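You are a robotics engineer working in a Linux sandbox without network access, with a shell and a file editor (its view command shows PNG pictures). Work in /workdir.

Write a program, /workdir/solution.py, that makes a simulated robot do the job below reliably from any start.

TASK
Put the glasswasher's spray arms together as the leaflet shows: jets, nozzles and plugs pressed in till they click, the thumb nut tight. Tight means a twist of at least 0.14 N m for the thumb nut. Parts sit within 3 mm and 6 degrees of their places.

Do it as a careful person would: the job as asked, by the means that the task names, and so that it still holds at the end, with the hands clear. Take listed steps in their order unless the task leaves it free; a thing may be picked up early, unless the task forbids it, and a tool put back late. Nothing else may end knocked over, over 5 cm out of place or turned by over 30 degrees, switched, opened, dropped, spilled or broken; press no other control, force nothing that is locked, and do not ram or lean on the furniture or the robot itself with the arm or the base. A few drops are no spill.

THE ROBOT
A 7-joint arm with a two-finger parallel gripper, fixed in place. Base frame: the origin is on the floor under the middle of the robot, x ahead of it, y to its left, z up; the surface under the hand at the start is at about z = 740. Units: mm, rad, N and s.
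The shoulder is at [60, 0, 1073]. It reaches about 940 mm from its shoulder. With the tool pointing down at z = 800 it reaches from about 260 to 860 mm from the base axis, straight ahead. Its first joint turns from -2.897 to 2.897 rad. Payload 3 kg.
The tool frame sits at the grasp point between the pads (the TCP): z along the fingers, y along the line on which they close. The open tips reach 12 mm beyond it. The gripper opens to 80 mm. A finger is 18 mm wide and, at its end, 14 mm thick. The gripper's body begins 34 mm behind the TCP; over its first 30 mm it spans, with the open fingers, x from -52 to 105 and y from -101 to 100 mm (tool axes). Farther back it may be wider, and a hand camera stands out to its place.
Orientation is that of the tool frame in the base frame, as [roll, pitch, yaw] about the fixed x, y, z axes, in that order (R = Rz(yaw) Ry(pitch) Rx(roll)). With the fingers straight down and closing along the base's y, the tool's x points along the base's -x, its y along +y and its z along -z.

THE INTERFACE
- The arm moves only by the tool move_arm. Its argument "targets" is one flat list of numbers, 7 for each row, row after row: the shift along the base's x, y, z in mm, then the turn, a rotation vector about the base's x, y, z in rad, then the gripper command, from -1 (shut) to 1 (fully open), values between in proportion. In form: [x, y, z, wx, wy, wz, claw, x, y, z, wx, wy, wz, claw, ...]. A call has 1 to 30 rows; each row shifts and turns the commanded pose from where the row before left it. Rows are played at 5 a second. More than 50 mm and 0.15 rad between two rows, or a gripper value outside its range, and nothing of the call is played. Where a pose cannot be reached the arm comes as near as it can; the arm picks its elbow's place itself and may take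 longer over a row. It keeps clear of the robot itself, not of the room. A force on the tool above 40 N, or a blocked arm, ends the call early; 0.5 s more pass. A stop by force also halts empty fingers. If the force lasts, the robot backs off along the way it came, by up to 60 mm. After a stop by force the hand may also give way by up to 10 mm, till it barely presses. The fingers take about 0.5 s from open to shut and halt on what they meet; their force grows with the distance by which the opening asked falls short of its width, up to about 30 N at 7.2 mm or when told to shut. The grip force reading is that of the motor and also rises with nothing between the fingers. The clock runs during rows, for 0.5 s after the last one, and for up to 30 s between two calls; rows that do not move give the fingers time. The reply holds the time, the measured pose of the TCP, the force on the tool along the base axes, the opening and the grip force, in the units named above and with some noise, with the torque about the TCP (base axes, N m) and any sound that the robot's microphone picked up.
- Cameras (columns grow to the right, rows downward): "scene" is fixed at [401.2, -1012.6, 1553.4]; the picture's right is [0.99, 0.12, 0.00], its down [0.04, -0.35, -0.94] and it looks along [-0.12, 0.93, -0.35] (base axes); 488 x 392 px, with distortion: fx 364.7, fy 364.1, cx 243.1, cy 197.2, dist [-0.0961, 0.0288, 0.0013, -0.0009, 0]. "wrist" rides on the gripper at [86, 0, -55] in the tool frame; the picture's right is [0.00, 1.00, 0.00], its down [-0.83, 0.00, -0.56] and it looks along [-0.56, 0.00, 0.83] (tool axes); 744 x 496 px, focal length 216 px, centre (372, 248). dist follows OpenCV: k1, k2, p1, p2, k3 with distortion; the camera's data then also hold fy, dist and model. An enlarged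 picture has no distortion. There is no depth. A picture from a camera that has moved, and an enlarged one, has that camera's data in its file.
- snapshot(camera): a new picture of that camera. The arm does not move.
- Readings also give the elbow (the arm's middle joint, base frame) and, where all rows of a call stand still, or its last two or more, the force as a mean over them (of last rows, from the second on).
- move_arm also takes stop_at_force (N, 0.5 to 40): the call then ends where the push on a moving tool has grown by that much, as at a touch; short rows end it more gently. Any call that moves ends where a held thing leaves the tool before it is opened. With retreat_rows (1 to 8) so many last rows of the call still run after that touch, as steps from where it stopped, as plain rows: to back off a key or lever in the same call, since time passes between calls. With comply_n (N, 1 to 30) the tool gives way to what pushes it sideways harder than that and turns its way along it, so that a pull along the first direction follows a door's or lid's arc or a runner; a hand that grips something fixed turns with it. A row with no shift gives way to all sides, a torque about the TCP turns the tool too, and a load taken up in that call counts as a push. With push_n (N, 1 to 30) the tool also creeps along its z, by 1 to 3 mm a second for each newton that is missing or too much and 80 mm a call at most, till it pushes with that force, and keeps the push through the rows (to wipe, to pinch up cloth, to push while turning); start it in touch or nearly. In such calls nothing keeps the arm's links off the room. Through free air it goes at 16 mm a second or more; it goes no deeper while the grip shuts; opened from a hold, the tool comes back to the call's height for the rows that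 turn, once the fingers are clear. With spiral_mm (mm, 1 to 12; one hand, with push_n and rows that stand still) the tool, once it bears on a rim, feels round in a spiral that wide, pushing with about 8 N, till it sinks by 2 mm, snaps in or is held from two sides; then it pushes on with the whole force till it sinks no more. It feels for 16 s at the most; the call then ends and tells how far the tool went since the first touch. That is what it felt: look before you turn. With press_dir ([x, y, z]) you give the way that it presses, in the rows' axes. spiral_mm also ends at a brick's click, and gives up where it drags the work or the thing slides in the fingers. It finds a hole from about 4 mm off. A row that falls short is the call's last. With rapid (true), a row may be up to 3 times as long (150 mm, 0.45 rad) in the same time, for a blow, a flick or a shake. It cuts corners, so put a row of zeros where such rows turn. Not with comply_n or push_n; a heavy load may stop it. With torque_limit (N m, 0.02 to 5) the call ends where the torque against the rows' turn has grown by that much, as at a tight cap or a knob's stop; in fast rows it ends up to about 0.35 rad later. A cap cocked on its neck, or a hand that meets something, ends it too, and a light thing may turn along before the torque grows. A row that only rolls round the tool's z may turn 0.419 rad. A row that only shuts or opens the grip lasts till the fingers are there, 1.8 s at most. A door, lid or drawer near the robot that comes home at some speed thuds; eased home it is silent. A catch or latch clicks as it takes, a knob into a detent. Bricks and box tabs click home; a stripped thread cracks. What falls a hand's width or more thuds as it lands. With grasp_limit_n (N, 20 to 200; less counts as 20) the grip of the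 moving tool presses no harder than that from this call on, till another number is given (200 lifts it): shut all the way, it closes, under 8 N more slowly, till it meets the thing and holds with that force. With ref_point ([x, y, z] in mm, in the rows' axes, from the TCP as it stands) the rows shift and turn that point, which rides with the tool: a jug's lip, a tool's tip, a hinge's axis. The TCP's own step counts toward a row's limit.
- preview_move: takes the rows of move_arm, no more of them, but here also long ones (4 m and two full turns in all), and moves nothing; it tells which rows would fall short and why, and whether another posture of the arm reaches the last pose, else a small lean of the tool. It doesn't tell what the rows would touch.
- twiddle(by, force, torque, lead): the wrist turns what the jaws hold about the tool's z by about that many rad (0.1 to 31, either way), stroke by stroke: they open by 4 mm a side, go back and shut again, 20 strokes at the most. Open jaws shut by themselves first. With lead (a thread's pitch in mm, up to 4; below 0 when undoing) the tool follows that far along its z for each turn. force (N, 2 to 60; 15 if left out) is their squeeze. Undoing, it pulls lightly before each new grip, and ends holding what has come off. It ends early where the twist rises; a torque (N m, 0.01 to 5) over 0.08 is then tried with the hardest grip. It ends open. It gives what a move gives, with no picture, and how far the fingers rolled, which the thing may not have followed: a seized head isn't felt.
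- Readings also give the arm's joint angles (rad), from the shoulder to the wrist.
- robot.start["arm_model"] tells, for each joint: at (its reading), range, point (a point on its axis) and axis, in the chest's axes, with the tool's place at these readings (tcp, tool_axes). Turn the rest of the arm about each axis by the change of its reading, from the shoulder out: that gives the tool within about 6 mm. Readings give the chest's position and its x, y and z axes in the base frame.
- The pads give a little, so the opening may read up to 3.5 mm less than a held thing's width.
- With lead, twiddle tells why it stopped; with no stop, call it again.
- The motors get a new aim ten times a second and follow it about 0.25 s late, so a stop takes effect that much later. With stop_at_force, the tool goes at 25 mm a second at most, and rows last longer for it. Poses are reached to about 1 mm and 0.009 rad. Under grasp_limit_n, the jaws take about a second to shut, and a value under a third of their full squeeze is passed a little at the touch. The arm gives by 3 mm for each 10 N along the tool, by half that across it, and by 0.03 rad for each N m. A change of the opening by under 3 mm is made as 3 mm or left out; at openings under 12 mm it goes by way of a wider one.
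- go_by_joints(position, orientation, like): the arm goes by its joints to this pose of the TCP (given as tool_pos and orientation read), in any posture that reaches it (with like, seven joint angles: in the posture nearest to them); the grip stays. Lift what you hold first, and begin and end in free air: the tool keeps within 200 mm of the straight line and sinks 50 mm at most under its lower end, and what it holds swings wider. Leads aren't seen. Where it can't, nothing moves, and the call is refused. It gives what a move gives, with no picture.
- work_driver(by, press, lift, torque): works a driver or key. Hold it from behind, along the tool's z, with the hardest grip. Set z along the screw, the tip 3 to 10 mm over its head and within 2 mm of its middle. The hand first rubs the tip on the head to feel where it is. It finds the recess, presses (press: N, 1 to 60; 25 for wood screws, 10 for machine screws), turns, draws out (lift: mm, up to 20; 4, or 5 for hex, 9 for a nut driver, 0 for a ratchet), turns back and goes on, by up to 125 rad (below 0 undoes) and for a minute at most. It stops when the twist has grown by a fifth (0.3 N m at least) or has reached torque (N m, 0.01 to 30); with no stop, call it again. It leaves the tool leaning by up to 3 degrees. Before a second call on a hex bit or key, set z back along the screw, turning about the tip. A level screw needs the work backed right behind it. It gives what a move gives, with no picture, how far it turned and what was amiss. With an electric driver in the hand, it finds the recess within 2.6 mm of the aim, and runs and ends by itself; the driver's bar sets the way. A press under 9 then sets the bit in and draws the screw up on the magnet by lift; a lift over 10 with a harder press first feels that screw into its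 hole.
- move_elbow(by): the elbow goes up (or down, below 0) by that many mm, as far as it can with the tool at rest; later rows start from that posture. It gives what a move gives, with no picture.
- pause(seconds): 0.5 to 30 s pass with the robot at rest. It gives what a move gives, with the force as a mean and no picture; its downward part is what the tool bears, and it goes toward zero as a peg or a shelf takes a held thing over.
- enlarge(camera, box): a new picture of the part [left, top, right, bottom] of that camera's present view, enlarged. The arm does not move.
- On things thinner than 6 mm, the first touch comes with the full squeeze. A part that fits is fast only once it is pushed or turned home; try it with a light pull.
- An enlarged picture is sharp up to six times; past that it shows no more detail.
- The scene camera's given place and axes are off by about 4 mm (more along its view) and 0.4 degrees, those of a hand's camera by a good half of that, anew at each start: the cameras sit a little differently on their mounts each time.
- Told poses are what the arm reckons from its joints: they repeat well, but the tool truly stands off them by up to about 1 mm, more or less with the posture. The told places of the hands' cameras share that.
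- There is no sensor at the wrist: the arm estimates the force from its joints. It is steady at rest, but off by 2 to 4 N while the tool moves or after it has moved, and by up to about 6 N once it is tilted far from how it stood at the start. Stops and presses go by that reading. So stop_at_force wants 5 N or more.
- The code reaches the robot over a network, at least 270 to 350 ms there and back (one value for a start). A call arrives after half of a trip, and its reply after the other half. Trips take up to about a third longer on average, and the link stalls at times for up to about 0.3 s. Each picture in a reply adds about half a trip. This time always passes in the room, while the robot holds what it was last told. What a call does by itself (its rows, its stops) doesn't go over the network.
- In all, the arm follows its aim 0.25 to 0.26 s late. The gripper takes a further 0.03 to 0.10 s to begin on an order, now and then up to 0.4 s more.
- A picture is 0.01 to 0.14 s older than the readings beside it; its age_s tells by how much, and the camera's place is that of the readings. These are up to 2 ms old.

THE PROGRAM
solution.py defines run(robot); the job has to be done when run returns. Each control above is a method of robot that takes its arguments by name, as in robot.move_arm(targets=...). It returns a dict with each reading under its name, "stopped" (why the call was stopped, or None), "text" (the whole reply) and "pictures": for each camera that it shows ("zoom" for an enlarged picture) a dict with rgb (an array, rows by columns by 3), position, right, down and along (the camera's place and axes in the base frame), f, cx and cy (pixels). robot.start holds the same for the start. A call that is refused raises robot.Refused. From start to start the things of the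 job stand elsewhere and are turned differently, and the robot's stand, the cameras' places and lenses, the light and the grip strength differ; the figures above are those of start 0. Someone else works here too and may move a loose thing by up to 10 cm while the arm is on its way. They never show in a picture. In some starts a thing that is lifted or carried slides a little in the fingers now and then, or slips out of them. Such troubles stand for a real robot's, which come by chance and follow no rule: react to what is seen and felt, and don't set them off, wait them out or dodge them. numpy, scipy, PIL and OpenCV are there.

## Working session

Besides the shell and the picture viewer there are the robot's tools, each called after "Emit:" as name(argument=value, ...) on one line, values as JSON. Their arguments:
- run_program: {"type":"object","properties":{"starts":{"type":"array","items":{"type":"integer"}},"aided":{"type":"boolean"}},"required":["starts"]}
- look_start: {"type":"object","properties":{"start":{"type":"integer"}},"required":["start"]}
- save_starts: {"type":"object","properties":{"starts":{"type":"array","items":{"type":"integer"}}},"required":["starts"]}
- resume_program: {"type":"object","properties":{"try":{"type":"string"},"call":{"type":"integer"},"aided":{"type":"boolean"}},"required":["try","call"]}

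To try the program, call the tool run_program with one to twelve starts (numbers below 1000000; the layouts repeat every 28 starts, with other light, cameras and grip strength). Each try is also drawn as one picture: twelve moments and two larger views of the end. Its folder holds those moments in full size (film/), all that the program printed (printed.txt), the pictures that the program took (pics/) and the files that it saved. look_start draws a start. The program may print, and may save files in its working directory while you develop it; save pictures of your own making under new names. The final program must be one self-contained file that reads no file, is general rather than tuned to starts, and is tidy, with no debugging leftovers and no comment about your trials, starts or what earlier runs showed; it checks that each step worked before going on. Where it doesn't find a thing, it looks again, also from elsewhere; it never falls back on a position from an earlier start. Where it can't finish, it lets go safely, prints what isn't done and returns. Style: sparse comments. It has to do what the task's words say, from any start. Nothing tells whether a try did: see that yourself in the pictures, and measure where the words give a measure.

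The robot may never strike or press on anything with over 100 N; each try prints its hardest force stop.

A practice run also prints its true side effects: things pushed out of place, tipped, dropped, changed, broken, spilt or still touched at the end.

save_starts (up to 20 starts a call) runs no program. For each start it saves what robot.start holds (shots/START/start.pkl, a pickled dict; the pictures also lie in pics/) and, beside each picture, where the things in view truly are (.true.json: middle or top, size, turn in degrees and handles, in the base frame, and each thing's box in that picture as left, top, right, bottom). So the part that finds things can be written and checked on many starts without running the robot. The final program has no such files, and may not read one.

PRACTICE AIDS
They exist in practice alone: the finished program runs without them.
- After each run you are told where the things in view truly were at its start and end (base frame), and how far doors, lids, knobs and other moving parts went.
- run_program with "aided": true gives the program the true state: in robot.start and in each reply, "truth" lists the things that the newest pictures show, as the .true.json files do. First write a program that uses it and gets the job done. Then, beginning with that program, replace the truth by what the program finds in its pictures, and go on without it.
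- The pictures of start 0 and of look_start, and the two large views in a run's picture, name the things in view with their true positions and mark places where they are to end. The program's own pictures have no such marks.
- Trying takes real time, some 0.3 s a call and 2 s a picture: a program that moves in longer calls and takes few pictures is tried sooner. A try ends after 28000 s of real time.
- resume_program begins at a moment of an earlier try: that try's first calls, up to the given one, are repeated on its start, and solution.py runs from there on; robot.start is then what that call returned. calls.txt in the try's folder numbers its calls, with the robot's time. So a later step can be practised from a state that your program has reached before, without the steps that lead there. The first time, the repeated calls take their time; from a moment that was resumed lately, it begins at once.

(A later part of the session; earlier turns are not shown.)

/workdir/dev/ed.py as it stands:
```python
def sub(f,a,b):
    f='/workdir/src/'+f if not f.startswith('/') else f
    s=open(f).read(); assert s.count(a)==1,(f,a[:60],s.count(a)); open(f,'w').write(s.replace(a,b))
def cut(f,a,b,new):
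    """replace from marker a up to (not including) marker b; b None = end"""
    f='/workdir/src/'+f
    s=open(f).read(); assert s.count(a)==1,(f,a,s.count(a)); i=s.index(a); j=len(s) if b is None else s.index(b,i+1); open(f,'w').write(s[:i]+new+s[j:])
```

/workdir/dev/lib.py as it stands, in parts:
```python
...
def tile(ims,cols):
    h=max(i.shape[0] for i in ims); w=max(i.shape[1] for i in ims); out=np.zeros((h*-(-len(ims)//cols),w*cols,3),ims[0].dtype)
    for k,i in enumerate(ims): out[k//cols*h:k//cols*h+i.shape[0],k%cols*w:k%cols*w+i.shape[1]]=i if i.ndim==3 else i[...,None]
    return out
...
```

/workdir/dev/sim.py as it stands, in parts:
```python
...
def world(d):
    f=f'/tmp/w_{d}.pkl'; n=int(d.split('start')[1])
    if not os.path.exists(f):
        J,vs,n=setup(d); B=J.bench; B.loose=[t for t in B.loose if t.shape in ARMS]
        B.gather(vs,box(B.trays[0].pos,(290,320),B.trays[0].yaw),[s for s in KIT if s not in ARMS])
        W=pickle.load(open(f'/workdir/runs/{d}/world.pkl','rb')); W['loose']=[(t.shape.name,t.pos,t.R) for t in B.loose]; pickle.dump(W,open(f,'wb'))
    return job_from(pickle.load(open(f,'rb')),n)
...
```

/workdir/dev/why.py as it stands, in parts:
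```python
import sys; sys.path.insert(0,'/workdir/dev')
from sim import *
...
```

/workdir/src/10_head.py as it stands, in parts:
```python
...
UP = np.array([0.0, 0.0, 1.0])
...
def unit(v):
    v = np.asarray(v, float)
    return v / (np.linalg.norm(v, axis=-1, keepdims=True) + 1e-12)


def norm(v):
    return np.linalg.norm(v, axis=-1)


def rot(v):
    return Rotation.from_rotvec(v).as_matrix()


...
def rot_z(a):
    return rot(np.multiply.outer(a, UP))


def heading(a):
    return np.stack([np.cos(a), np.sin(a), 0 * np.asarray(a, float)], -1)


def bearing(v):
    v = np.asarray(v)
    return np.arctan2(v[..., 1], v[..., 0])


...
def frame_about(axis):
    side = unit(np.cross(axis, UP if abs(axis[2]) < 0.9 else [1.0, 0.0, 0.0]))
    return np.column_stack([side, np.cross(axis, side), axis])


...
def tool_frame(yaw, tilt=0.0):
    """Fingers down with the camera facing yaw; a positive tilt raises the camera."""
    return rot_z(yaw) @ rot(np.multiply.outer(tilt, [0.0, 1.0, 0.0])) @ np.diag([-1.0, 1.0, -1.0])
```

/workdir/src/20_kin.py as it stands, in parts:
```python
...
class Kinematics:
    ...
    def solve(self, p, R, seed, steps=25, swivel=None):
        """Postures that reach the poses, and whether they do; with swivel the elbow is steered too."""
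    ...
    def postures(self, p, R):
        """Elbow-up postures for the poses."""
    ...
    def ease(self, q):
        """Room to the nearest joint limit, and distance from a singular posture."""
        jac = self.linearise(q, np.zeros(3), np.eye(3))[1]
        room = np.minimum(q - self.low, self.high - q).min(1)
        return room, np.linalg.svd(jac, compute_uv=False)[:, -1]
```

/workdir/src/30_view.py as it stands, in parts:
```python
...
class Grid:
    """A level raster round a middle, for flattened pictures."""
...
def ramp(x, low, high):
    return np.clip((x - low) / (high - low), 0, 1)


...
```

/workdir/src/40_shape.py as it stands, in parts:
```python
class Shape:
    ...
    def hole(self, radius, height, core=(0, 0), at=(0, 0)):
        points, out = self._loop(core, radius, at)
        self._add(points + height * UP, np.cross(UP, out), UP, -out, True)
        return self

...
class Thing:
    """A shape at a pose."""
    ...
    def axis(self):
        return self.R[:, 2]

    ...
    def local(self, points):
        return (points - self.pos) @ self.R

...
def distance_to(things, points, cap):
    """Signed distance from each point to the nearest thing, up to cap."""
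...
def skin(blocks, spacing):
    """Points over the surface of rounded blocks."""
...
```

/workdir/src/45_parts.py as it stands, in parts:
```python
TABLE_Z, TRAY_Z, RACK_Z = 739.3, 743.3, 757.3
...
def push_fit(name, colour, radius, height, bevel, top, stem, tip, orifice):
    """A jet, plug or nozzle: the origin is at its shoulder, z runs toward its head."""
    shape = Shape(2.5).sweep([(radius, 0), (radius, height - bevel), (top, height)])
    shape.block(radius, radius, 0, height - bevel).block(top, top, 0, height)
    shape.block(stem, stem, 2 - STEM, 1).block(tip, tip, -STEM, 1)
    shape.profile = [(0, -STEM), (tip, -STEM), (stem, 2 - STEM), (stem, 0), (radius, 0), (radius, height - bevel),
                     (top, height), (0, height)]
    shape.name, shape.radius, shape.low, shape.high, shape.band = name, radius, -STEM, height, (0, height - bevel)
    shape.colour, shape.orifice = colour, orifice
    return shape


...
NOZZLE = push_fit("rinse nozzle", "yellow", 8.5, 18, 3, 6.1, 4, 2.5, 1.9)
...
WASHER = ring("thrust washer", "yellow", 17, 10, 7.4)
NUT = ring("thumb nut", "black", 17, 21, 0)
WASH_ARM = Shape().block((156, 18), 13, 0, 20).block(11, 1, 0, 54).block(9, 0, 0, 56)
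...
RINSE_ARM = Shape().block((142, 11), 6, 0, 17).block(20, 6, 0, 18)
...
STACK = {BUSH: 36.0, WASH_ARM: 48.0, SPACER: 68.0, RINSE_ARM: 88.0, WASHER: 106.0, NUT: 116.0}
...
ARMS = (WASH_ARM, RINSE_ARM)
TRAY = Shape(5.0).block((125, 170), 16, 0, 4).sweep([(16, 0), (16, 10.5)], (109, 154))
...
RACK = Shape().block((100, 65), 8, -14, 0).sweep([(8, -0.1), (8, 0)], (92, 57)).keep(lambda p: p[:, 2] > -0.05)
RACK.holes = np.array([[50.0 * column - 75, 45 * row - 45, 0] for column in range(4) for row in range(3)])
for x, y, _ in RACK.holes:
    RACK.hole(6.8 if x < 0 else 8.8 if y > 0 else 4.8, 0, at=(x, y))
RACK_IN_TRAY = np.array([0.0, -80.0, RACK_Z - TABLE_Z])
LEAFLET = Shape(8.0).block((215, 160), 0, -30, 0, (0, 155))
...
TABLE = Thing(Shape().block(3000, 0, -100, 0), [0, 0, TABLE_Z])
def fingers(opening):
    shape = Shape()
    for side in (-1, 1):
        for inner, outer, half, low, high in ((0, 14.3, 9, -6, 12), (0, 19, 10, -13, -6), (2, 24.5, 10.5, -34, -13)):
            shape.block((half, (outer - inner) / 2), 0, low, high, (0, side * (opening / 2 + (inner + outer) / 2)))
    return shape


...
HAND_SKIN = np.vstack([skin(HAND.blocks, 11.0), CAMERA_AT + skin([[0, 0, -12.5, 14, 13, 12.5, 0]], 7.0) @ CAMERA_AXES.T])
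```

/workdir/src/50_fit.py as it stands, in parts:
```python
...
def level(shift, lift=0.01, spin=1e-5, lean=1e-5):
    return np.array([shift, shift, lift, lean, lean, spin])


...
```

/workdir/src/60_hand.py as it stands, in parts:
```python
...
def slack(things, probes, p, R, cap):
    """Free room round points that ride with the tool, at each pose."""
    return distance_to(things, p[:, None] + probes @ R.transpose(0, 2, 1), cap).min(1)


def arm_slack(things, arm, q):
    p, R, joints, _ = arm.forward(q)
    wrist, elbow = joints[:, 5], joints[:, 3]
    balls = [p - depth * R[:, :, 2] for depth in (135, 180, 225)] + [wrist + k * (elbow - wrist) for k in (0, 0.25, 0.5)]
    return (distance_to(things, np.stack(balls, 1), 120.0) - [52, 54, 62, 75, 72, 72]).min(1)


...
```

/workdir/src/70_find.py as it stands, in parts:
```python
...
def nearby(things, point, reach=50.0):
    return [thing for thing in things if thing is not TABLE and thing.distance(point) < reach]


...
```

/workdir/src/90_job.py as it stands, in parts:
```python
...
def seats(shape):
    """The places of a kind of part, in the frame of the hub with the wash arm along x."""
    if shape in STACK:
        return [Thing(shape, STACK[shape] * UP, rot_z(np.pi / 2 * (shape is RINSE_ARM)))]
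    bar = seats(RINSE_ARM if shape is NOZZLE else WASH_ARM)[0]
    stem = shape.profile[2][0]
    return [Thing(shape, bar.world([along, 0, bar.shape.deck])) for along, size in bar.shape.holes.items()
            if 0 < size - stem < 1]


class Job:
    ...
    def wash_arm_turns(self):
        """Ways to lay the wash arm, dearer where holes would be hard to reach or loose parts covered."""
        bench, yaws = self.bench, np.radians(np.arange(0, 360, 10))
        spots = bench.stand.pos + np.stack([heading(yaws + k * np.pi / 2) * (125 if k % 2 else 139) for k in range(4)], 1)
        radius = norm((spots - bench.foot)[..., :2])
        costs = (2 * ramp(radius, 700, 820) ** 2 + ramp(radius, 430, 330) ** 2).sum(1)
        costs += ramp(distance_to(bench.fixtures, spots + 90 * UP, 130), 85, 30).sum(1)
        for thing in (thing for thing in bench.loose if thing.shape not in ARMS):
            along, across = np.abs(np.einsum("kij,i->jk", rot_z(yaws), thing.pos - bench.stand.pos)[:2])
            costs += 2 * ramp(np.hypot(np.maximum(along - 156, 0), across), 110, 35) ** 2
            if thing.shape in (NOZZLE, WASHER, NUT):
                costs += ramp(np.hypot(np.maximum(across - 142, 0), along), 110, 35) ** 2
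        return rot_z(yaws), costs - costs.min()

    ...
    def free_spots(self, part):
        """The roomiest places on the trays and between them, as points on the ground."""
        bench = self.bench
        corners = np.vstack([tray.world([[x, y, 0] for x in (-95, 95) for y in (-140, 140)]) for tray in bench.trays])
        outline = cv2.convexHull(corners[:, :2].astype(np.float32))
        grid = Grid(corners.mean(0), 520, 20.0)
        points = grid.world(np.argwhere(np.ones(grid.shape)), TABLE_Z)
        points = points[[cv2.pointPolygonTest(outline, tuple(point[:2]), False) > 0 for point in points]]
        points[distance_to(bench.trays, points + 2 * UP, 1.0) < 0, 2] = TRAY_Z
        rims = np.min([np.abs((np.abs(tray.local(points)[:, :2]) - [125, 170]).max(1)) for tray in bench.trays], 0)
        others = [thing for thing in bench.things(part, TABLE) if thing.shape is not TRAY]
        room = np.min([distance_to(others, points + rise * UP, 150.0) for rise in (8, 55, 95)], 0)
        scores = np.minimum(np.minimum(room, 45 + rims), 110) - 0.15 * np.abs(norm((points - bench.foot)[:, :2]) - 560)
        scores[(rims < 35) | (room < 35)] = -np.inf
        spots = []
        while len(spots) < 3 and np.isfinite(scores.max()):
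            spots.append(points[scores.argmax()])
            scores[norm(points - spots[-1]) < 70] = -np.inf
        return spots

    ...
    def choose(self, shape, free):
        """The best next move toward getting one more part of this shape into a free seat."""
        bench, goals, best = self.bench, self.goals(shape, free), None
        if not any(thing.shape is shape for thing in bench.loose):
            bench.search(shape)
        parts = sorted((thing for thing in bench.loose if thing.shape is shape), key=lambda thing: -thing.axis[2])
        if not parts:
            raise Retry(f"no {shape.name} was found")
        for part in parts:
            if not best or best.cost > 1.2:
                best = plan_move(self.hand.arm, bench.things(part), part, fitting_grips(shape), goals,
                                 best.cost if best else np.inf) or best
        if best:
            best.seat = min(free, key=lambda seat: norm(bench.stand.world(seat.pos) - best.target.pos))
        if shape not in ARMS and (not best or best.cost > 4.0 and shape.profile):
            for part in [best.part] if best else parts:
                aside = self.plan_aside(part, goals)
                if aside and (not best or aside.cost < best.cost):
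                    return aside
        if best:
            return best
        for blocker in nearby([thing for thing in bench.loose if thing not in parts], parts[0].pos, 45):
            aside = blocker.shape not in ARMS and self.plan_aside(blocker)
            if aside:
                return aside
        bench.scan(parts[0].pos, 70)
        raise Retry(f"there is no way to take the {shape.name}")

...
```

```bash
cd /workdir; cat > src/75_plan.py <<'E'
SPINS = rot_z(np.radians(np.arange(0, 360, 12)))
HALF_TURNS = rot_z(np.array([0, np.pi]))
HOVER = 65.0
TILTS = np.radians([0, 12, -12, 24, -24, 33, 39, -33, 45, -39, -45, 52, -52, 60, -60, 68, 76, 84, 90])


def own_frame(part):
    """The thing's frame; a round part's is spun till its y is level."""
    return part.R if part.shape in ARMS else frame_about(part.axis) @ rot_z(np.pi / 2)


def side_grip(shape, tilt, cost, spread=9):
    """The ways to pinch a round part's side with the hand at one tilt to its axis."""
    turn, (low, high) = tool_frame(0.0, tilt), shape.band
    spots = np.array([[x, 0, z] for x in np.arange(-spread, spread + 1, 3.0) for z in np.arange(-1, 15.1, 1.5)])
    line = spots[:, None] + np.linspace(-0.5, 0.5, 31)[:, None] * (high - low) * turn[2]
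    touch = ((np.abs(line[..., 0]) < 7.8) & (line[..., 2] < 11)).mean(1) * (high - low)
    costs = ramp(touch, 11, 4) ** 2 + 0.025 * np.abs(spots[:, 0]) + 0.004 * spots[:, 2]
    return SimpleNamespace(turn=turn, places=((low + high) / 2 * UP - spots @ turn.T)[touch > 4], costs=costs[touch > 4],
                           width=2 * shape.radius, cost=cost, spins=SPINS, true=True)


def bar_grip(yaw, tilt, along, heights, width):
    return SimpleNamespace(turn=tool_frame(yaw, tilt), places=np.array([[along, 0, z] for z in heights]), width=width,
                           costs=0.1 * np.arange(len(heights)), cost=2 * abs(tilt) + 0.025 * abs(along),
                           spins=HALF_TURNS, true=True)


def fitting_grips(shape):
    """Grips with which a thing can be put in its place, the handiest first."""
    if shape is WASH_ARM:
        return [bar_grip(yaw, tilt, 0, (55, 57), 22.0) for tilt in (0, -0.2, 0.3, -0.4, 0.5, 0.7) for yaw in (np.pi / 2, 0)]
    if shape is RINSE_ARM:
        return [bar_grip(0, tilt, along, (15.5, 17.5), 22.0 if along else 40.0)
                for tilt in (0, -0.2, 0.3, -0.45, 0.55) for along in (0, 33, -33, 50, -50)]
    if shape is NUT:
        return [side_grip(shape, 0.0, 0.0, 0)]
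    return [side_grip(shape, tilt, 0.7 * abs(tilt) + 0.15 * (tilt < 0)) for tilt in TILTS]


def grabs(part):
    """Pinches of a push-fit part from above, across any two spots of it that friction will hold."""
    profile = np.array(part.shape.profile, float)
    section = np.linspace(profile[:-1], profile[1:], 6).reshape(-1, 1, 2)
    outline = (section[..., :1] * heading(np.arange(36) * np.pi / 18) + section[..., 1:] * UP).reshape(-1, 3)
    spots = np.array([[x, 0, z] for x in np.arange(-9, 9.1, 1.5) for z in np.arange(4, 14, 1.2)])
    grips = []
    for tilt in (0, 0.3, -0.3, 0.6):
        for turn in own_frame(part).T @ tool_frame(np.radians(np.arange(0, 360, 6)), tilt):
            points = outline @ turn
            ends = points[:, 1].min(), points[:, 1].max()
            zones = [points[np.abs(points[:, 1] - end) < 0.6] for end in ends]
            first, second = (zone.mean(0) for zone in zones)
            middle, skew = (first + second) / 2, np.arccos(unit(second - first)[1])
            pads = [spots[:, None] + zone - middle for zone in zones]
            margin = np.min([np.minimum(9 - np.abs(pad[..., 0]), 12 - pad[..., 2]).max(1) for pad in pads], 0)
            costs = ramp(margin, 5, 1) ** 2 + ramp(spots[:, 2], 8, 13) ** 2 + ramp(np.abs(spots[:, 0]), 3, 10) ** 2
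            if skew < 0.55:
                grips.append(SimpleNamespace(turn=turn, places=(middle - spots[margin > 1.2]) @ turn.T, costs=costs[margin > 1.2],
                                             width=ends[1] - ends[0], cost=0.5 + 4 * skew ** 2 + abs(tilt),
                                             spins=np.eye(3)[None], true=False))
    return sorted(grips, key=lambda grip: grip.cost)


def goal_set(origins, frames, costs, lifts, seats=None):
    """Poses in which a thing may be let go, from one of several heights above them."""
    count = len(frames)
    return SimpleNamespace(origins=np.broadcast_to(origins, (count, 3)), frames=np.array(frames),
                           costs=np.broadcast_to(costs, count), lifts=lifts, seats=seats or [None] * count)


class Planner:
    """Chooses the hand's poses for taking and placing; it shuns those that have failed."""

    def __init__(self, arm):
        self.arm, self.failed = arm, []

    def rate(self, things, origins, frames, turn, places, width, margin=6.0):
        """The cost of the hand's pose for each place of a grip and each frame of the thing, and the postures."""
        arm, R, p = self.arm, frames @ turn, origins + (frames @ places.T).transpose(2, 0, 1)
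        crowd, strain, q = np.zeros(p.shape[:2]), np.zeros(len(R)), np.zeros((len(R), 7))
        crowd[:, (R[:, 2, 2] > 0.05) | (np.abs(R[:, 2, 1]) > 0.3)] = np.inf

        def check(probes, rise, least, ample):
            k, s = np.nonzero(np.isfinite(crowd))
            if len(k):
                room = slack(things, probes, p[k, s] + rise * UP, R[s], ample)
                crowd[k, s] = np.maximum(crowd[k, s], np.where(room < least, np.inf, 1.5 * ramp(room, ample, least) ** 2))

        wide = fingers(width + margin).blocks
        check(skin(wide, 30.0), 0, 0.7, 3.0)
        check(HAND_SKIN[::9], 0, 3.0, 12.0)
        live = np.flatnonzero(np.isfinite(crowd).any(0))
        if not len(live):
            return crowd, q
        middle = p[:, live].mean(0)
        q[live], reached = arm.postures(middle, R[live])
        above, lifted = arm.solve(middle + HOVER * UP, R[live], q[live], 10)
        limit, poise = np.minimum(arm.ease(q[live]), arm.ease(above))
        room = arm_slack(things, arm, q[live])
        strain[live] = (ramp(limit, 0.4, 0.08) ** 2 + 1.5 * ramp(poise, 0.16, 0.04) ** 2 + ramp(room, 40, 8) ** 2
                        + 0.3 * (1 + R[live, 2, 2]) + 2 * np.abs(R[live, 2, 1]) + 0.02 * np.abs(q[live, 6]))
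        crowd[:, live[~(reached & lifted & (limit > 0.07) & (poise > 0.035) & (room > 6))]] = np.inf
        check(skin(wide, 3.5), 0, 0.7, 3.0)
        check(skin(fingers(width).blocks[[0, 3]], 3.5), 0, 0.7, 3.0)
        check(HAND_SKIN, 0, 3.0, 12.0)
        for rise in (8, 20, 40):
            check(skin(wide, 6.0), rise, 0.7, 3.0)
        for rise in (35, 70):
            check(HAND_SKIN[::2], rise, 3.0, 12.0)
        for pos, frame in self.failed:
            crowd += 0.8 * (norm(p - pos) < 8) * ((R * frame).sum((1, 2)) > 2.93)
        return crowd + strain, q

    def move(self, things, part, grips, goals, bound=np.inf):
        """The cheapest way to take a thing and bring it to one of the goals, or None."""
        best, own = None, own_frame(part)
        for grip in grips:
            if grip.cost + goals.costs.min() + 0.2 > bound or not len(grip.places):
                continue
            frames = own @ grip.spins
            take, take_q = self.rate(things, part.pos, frames, grip.turn, grip.places, grip.width)
            so_far = grip.cost + grip.costs + take.min(1)
            chosen = np.argsort(so_far)[:10]
            for lift, lift_cost in goals.lifts:
                chosen = chosen[so_far[chosen] + lift_cost + goals.costs.min() < bound]
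                if not len(chosen):
                    break
                put, put_q = self.rate(things, goals.origins + lift * UP, goals.frames, grip.turn, grip.places[chosen], grip.width)
                total = so_far[chosen, None] + put + goals.costs + lift_cost
                row, goal = np.unravel_index(total.argmin(), total.shape)
                if total[row, goal] < bound:
                    k, bound = chosen[row], total[row, goal]
                    spin = take[k].argmin()
                    best = SimpleNamespace(
                        cost=bound, part=part, grip=grip, lift=lift, seat=goals.seats[goal],
                        take_at=part.R.T @ frames[spin] @ grip.places[k], take_turn=part.R.T @ frames[spin] @ grip.turn,
                        take_q=take_q[spin], put_q=put_q[goal], held=Thing(part.shape, -grip.places[k] @ grip.turn, grip.turn.T),
                        target=Thing(part.shape, goals.origins[goal], goals.frames[goal]))
        return best

    def shun(self, plan):
        R = plan.target.R @ plan.held.R.T
        self.failed += [(plan.part.world(plan.take_at), plan.part.R @ plan.take_turn), (plan.target.pos - R @ plan.held.pos, R)]


E
cat > src/85_choose.py <<'E'
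PUSH_FIT_LIFTS = ((1.0, 0.0), (3.0, 0.15), (4.5, 0.45))
RING_LIFTS = ((0.7, 0.0), (5.0, 0.15), (11.0, 0.35), (22.0, 0.9), (35.0, 1.6), (52.0, 2.4))
GROUND_LIFTS = ((0.8, 0.0), (3.0, 0.4))


def seats(shape):
    """The places of a kind of part, in the frame of the hub with the wash arm along x."""
    if shape in STACK:
        return [Thing(shape, STACK[shape] * UP, rot_z(np.pi / 2 * (shape is RINSE_ARM)))]
    bar = seats(RINSE_ARM if shape is NOZZLE else WASH_ARM)[0]
    return [Thing(shape, bar.world([along, 0, bar.shape.deck])) for along, size in bar.shape.holes.items()
            if 0 < size - shape.stem < 1]


def resting(shape, spot, frames):
    """Where the origin of a part lies when it touches the ground at a spot."""
    return spot - np.outer((np.array(frames)[:, 2] @ skin(shape.blocks, 3.0).T).min(1), UP)


class Chooser:
    """Decides which part goes where next."""

    def __init__(self, bench):
        self.bench, self.planner = bench, Planner(bench.hand.arm)

    def wash_arm_turns(self):
        """Ways to lay the wash arm, dearer where holes would be hard to reach or loose parts covered."""
        bench, yaws = self.bench, np.radians(np.arange(0, 360, 10))
        spots = bench.stand.pos + np.stack([heading(yaws + k * np.pi / 2) * (125 if k % 2 else 139) for k in range(4)], 1)
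        radius = norm((spots - bench.foot)[..., :2])
        costs = (2 * ramp(radius, 700, 820) ** 2 + ramp(radius, 430, 330) ** 2).sum(1)
        costs += ramp(distance_to(bench.fixtures, spots + 90 * UP, 130), 85, 30).sum(1)
        for thing in (thing for thing in bench.loose if thing.shape not in ARMS):
            along, across = np.abs(np.einsum("kij,i->jk", rot_z(yaws), thing.pos - bench.stand.pos)[:2])
            costs += 2 * ramp(np.hypot(np.maximum(along - 156, 0), across), 110, 35) ** 2
            if thing.shape in (NOZZLE, WASHER, NUT):
                costs += ramp(np.hypot(np.maximum(across - 142, 0), along), 110, 35) ** 2
        return rot_z(yaws), costs - costs.min()

    def seat_goals(self, shape, free):
        stand = self.bench.stand
        if shape is WASH_ARM:
            frames, costs = self.wash_arm_turns()
            return goal_set(stand.world(free[0].pos), frames, costs, ((1.0, 0.0), (3.5, 0.2)), free * len(frames))
        spins = HALF_TURNS if shape is RINSE_ARM else SPINS
        origins = np.repeat([stand.world(seat.pos) for seat in free], len(spins), 0)
        frames = np.concatenate([rot_z(stand.yaw + seat.yaw) @ spins for seat in free])
        lifts = PUSH_FIT_LIFTS if shape.profile else RING_LIFTS[:1 if shape is NUT else 3 if shape in ARMS else None]
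        costs = 0.005 * norm((origins - stand.pos)[:, :2])
        return goal_set(origins, frames, costs - costs.min(), lifts, [seat for seat in free for _ in spins])

    def rack_goals(self, shape):
        """The empty holes of the rack in which a part of this shape can be stood up."""
        holes = self.bench.rack.world(RACK.holes[(RACK.bores > shape.stem) & (RACK.bores < shape.radius - 1.5)])
        holes = holes[distance_to(self.bench.loose, holes + 5 * UP, 30.0) > shape.radius + 3]
        if len(holes):
            return goal_set(np.repeat(holes, len(SPINS), 0), np.tile(SPINS, (len(holes), 1, 1)), 0.0, PUSH_FIT_LIFTS)
        return None

    def free_spots(self, part):
        """The roomiest places on the trays and between them, as points on the ground."""
        bench = self.bench
        corners = np.vstack([tray.world([[x, y, 0] for x in (-95, 95) for y in (-140, 140)]) for tray in bench.trays])
        outline = cv2.convexHull(corners[:, :2].astype(np.float32))
        grid = Grid(corners.mean(0), 520, 20.0)
        points = grid.world(np.argwhere(np.ones(grid.shape)), TABLE_Z)
        points = points[[cv2.pointPolygonTest(outline, tuple(point[:2]), False) > 0 for point in points]]
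        points[distance_to(bench.trays, points + 2 * UP, 1.0) < 0, 2] = TRAY_Z
        rims = np.min([np.abs((np.abs(tray.local(points)[:, :2]) - [125, 170]).max(1)) for tray in bench.trays], 0)
        others = [thing for thing in bench.things(part, TABLE) if thing.shape is not TRAY]
        room = np.min([distance_to(others, points + rise * UP, 150.0) for rise in (8, 55, 95)], 0)
        scores = np.minimum(np.minimum(room, 45 + rims), 110) - 0.15 * np.abs(norm((points - bench.foot)[:, :2]) - 560)
        scores -= 0.05 * norm(points - part.pos)
        scores[(rims < 35) | (room < 35)] = -np.inf
        spots = []
        while len(spots) < 3 and np.isfinite(scores.max()):
            spots.append(points[scores.argmax()])
            scores[norm(points - spots[-1]) < 90] = -np.inf
        return spots

    def straight(self, part, goals):
        return self.planner.move(self.bench.things(part), part, fitting_grips(part.shape), goals)

    def aside(self, part, goals=None):
        """A plan to lay a part in a free spot, from where it can go on to the goals."""
        shape, things, move = part.shape, self.bench.things(part), self.planner.move
        leans = np.radians([90, 97, 104, 110, 82] if shape.profile else [0])
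        onward_grips = [side_grip(shape, tilt, 0.0) for tilt in np.radians([-45, -52, 68] if shape.profile else [0, 39])]
        for spot in self.free_spots(part):
            yaws, costs = np.radians(np.arange(0, 360, 30)), np.zeros(12)
            if goals:
                frames = rot_z(yaws if shape.profile else np.zeros(1)) @ rot([0, leans[0], 0])
                onward = [move(things, Thing(shape, origin, frame), onward_grips[:1 if shape is NUT else 3], goals)
                          for origin, frame in zip(resting(shape, spot, frames), frames)]
                costs += [0.5 * plan.cost if plan else np.inf for plan in onward]
            yaws, costs = yaws[np.isfinite(costs)], costs[np.isfinite(costs)]
            if not len(yaws):
                continue
            frames = [rot_z(yaw) @ rot([0, lean, 0]) @ half for yaw in yaws for lean in leans for half in HALF_TURNS]
            laid = goal_set(resting(shape, spot, frames), frames,
                            np.add.outer(costs, 2.5 * np.abs(leans - leans[0])).repeat(2), GROUND_LIFTS)
            plan = move(things, part, [side_grip(shape, tilt, 0.0) for tilt in np.radians(np.arange(-180, 180, 7.5))], laid)
            if shape.profile and (not goals or abs(part.axis[2]) < 0.7):
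                frames = rot_z(yaws - bearing(part.axis)) @ own_frame(part)
                as_it_is = goal_set(resting(shape, spot, frames), frames, costs, GROUND_LIFTS)
                plan = move(things, part, grabs(part), as_it_is, plan.cost if plan else np.inf) or plan
            if plan:
                return plan
        return None

    def good_moves(self, parts, goals):
        """Plans with the cost up to which each is taken at once; awkward parts go while there is room."""
        fallen = [part for part in parts if part.axis[2] < 0.9]
        for part in fallen:
            yield self.straight(part, goals), 3.2
        for part in fallen:
            yield self.aside(part, goals), 4.0
        for part in parts[len(fallen):]:
            yield self.straight(part, goals), 3.5

    def last_resorts(self, parts, goals):
        bench, shape = self.bench, parts[0].shape
        if shape not in ARMS:
            for part in (part for part in parts if part.axis[2] >= 0.9):
                yield self.aside(part, goals)
        for part in parts:
            if norm(part.pos - bench.stand.pos) < 600 and shape.profile and not self.in_the_open(part):
                yield self.aside(part)
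        holes = shape.profile and self.rack_goals(shape)
        for part in (part for part in parts if holes and part.axis[2] < 0.9):
            yield self.straight(part, holes) or self.aside(part, holes)
        for reach in (35, 70, 120):
            for blocker in nearby([thing for thing in bench.loose if thing.shape not in ARMS], parts[0].pos, reach):
                yield blocker not in parts and self.aside(blocker)

    def in_the_open(self, part):
        return any(norm(spot - part.pos) < 50 for spot in self.free_spots(part))

    def choose(self, shape, free):
        """The best next move toward getting one more part of this shape into a free seat."""
        bench, goals, best = self.bench, self.seat_goals(shape, free), None
        parts = sorted((thing for thing in bench.loose if thing.shape is shape),
                       key=lambda thing: (thing.axis[2] >= 0.9, -norm(thing.pos - bench.foot)))
        for plan, limit in self.good_moves(parts, goals):
            if plan and plan.cost < limit:
                return plan
            best = plan if plan and (not best or plan.cost < best.cost) else best
        return best or next(filter(None, self.last_resorts(parts, goals)), None)


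E
cat > /tmp/e.py <<'E'
import sys; sys.path.insert(0,'/workdir/dev')
from ed import *
sub('85_choose.py','norm(part.pos - bench.stand.pos) < 600 and shape.profile','shape.profile')
sub('45_parts.py','shape.colour, shape.orifice = colour, orifice','shape.colour, shape.orifice, shape.stem = colour, orifice, stem')
cut('45_parts.py','''for x, y, _ in RACK.holes:''','RACK_IN_TRAY','''RACK.bores = np.array([6.8 if x < 0 else 8.8 if y > 0 else 4.8 for x, y, _ in RACK.holes])
for (x, y, _), size in zip(RACK.holes, RACK.bores):
    RACK.hole(size, 0, at=(x, y))
''')
E
python3 /tmp/e.py; grep -n "press_home\|snap" runs/019_start1/log.txt | cut -c1-170 | head -12; grep -A12 -m1 "^\[8[0-9]\] seated" runs/019_start1/log.txt | cut -c1-170; sed -n 78,97p runs/019_start1/calls.txt | tr '\n' ';'
```

```text
54:[95] read: [371.3 483.9 835.3] F[ 1.1  0.3 17.3] w0.0  ['heard: snap'] 
55:[96] press_home: True 
67:[125] read: [226.1 483.3 835.5] F[ 0.5  0.9 14.3] w0.0  ['heard: snap'] 
68:[126] press_home: True 
80:[157] read: [404.6 481.4 834.8] F[ 0.2  0.4 18.1] w0.0  ['heard: snap'] 
81:[158] press_home: True 
93:[188] read: [192.6 486.9 834.7] F[-0.6  2.  17.9] w0.0  ['heard: snap'] 
94:[189] press_home: True 
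112:[246] read: [338.8 482.8 836.3] F[-2.1 -0.8 18.5] w0.0  ['heard: snap'] 
113:[247] press_home: True 
[88] seated: True 
[95] read: [371.3 483.9 835.3] F[ 1.1  0.3 17.3] w0.0  ['heard: snap'] 
[96] press_home: True 
[96] choose: ===== clock 208.5 wash jet [581.8 415.8 753.1] t1 s0.97 cost 0.28 w21.0 take tilt 1 put tilt 0 held [ 0.   0.  14.5] lift 1.0 seat [-73.   0.  68.] at [225.0
[98] follow_loose: True d[ 0.85  0.26 -0.13] a0.9 s0.95 
[100] follow_loose: True d[ 0.17 -0.31 -0.23] a0.5 s0.96 
[104] take: w19.6 
[108] follow_load: d[-1.56  0.1   0.45] r[ 0.02  1.11 -0.  ] s0.95 
[108] follow_stand: True d[-0.1   0.7   0.59] r[0.13 0.02 0.05] s0.82 
[111] follow_load: d[-0.17 -0.11  0.45] r[ 0.01  1.09 -0.  ] s0.93 
[111] follow_stand: True d[ 0.2   0.05 -0.03] r[ 0.05 -0.05 -0.01] s0.81 
[114] bring: height 1.4 F[2.7 1.1 1.7] 
[119] follow_stand: True d[-0.28 -0.29  0.3 ] r[-0.04  0.01  0.3 ] s0.79 
78 183.8 s move_arm;79 185.5 s move_arm;80 185.8 s enlarge;81 187.5 s move_arm;82 189.8 s move_arm;83 190.8 s move_arm;84 192.1 s move_arm;85 193.6 s move_arm;86 194.8 s move_arm;87 196.3 s go_by_joints;88 196.7 s enlarge;89 199.0 s move_arm;90 200.5 s move_arm;91 201.8 s move_arm;92 203.1 s move_arm;93 204.3 s move_arm;94 205.6 s move_arm;95 207.0 s move_arm;96 208.5 s move_arm;97 212.5 s go_by_joints;
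```

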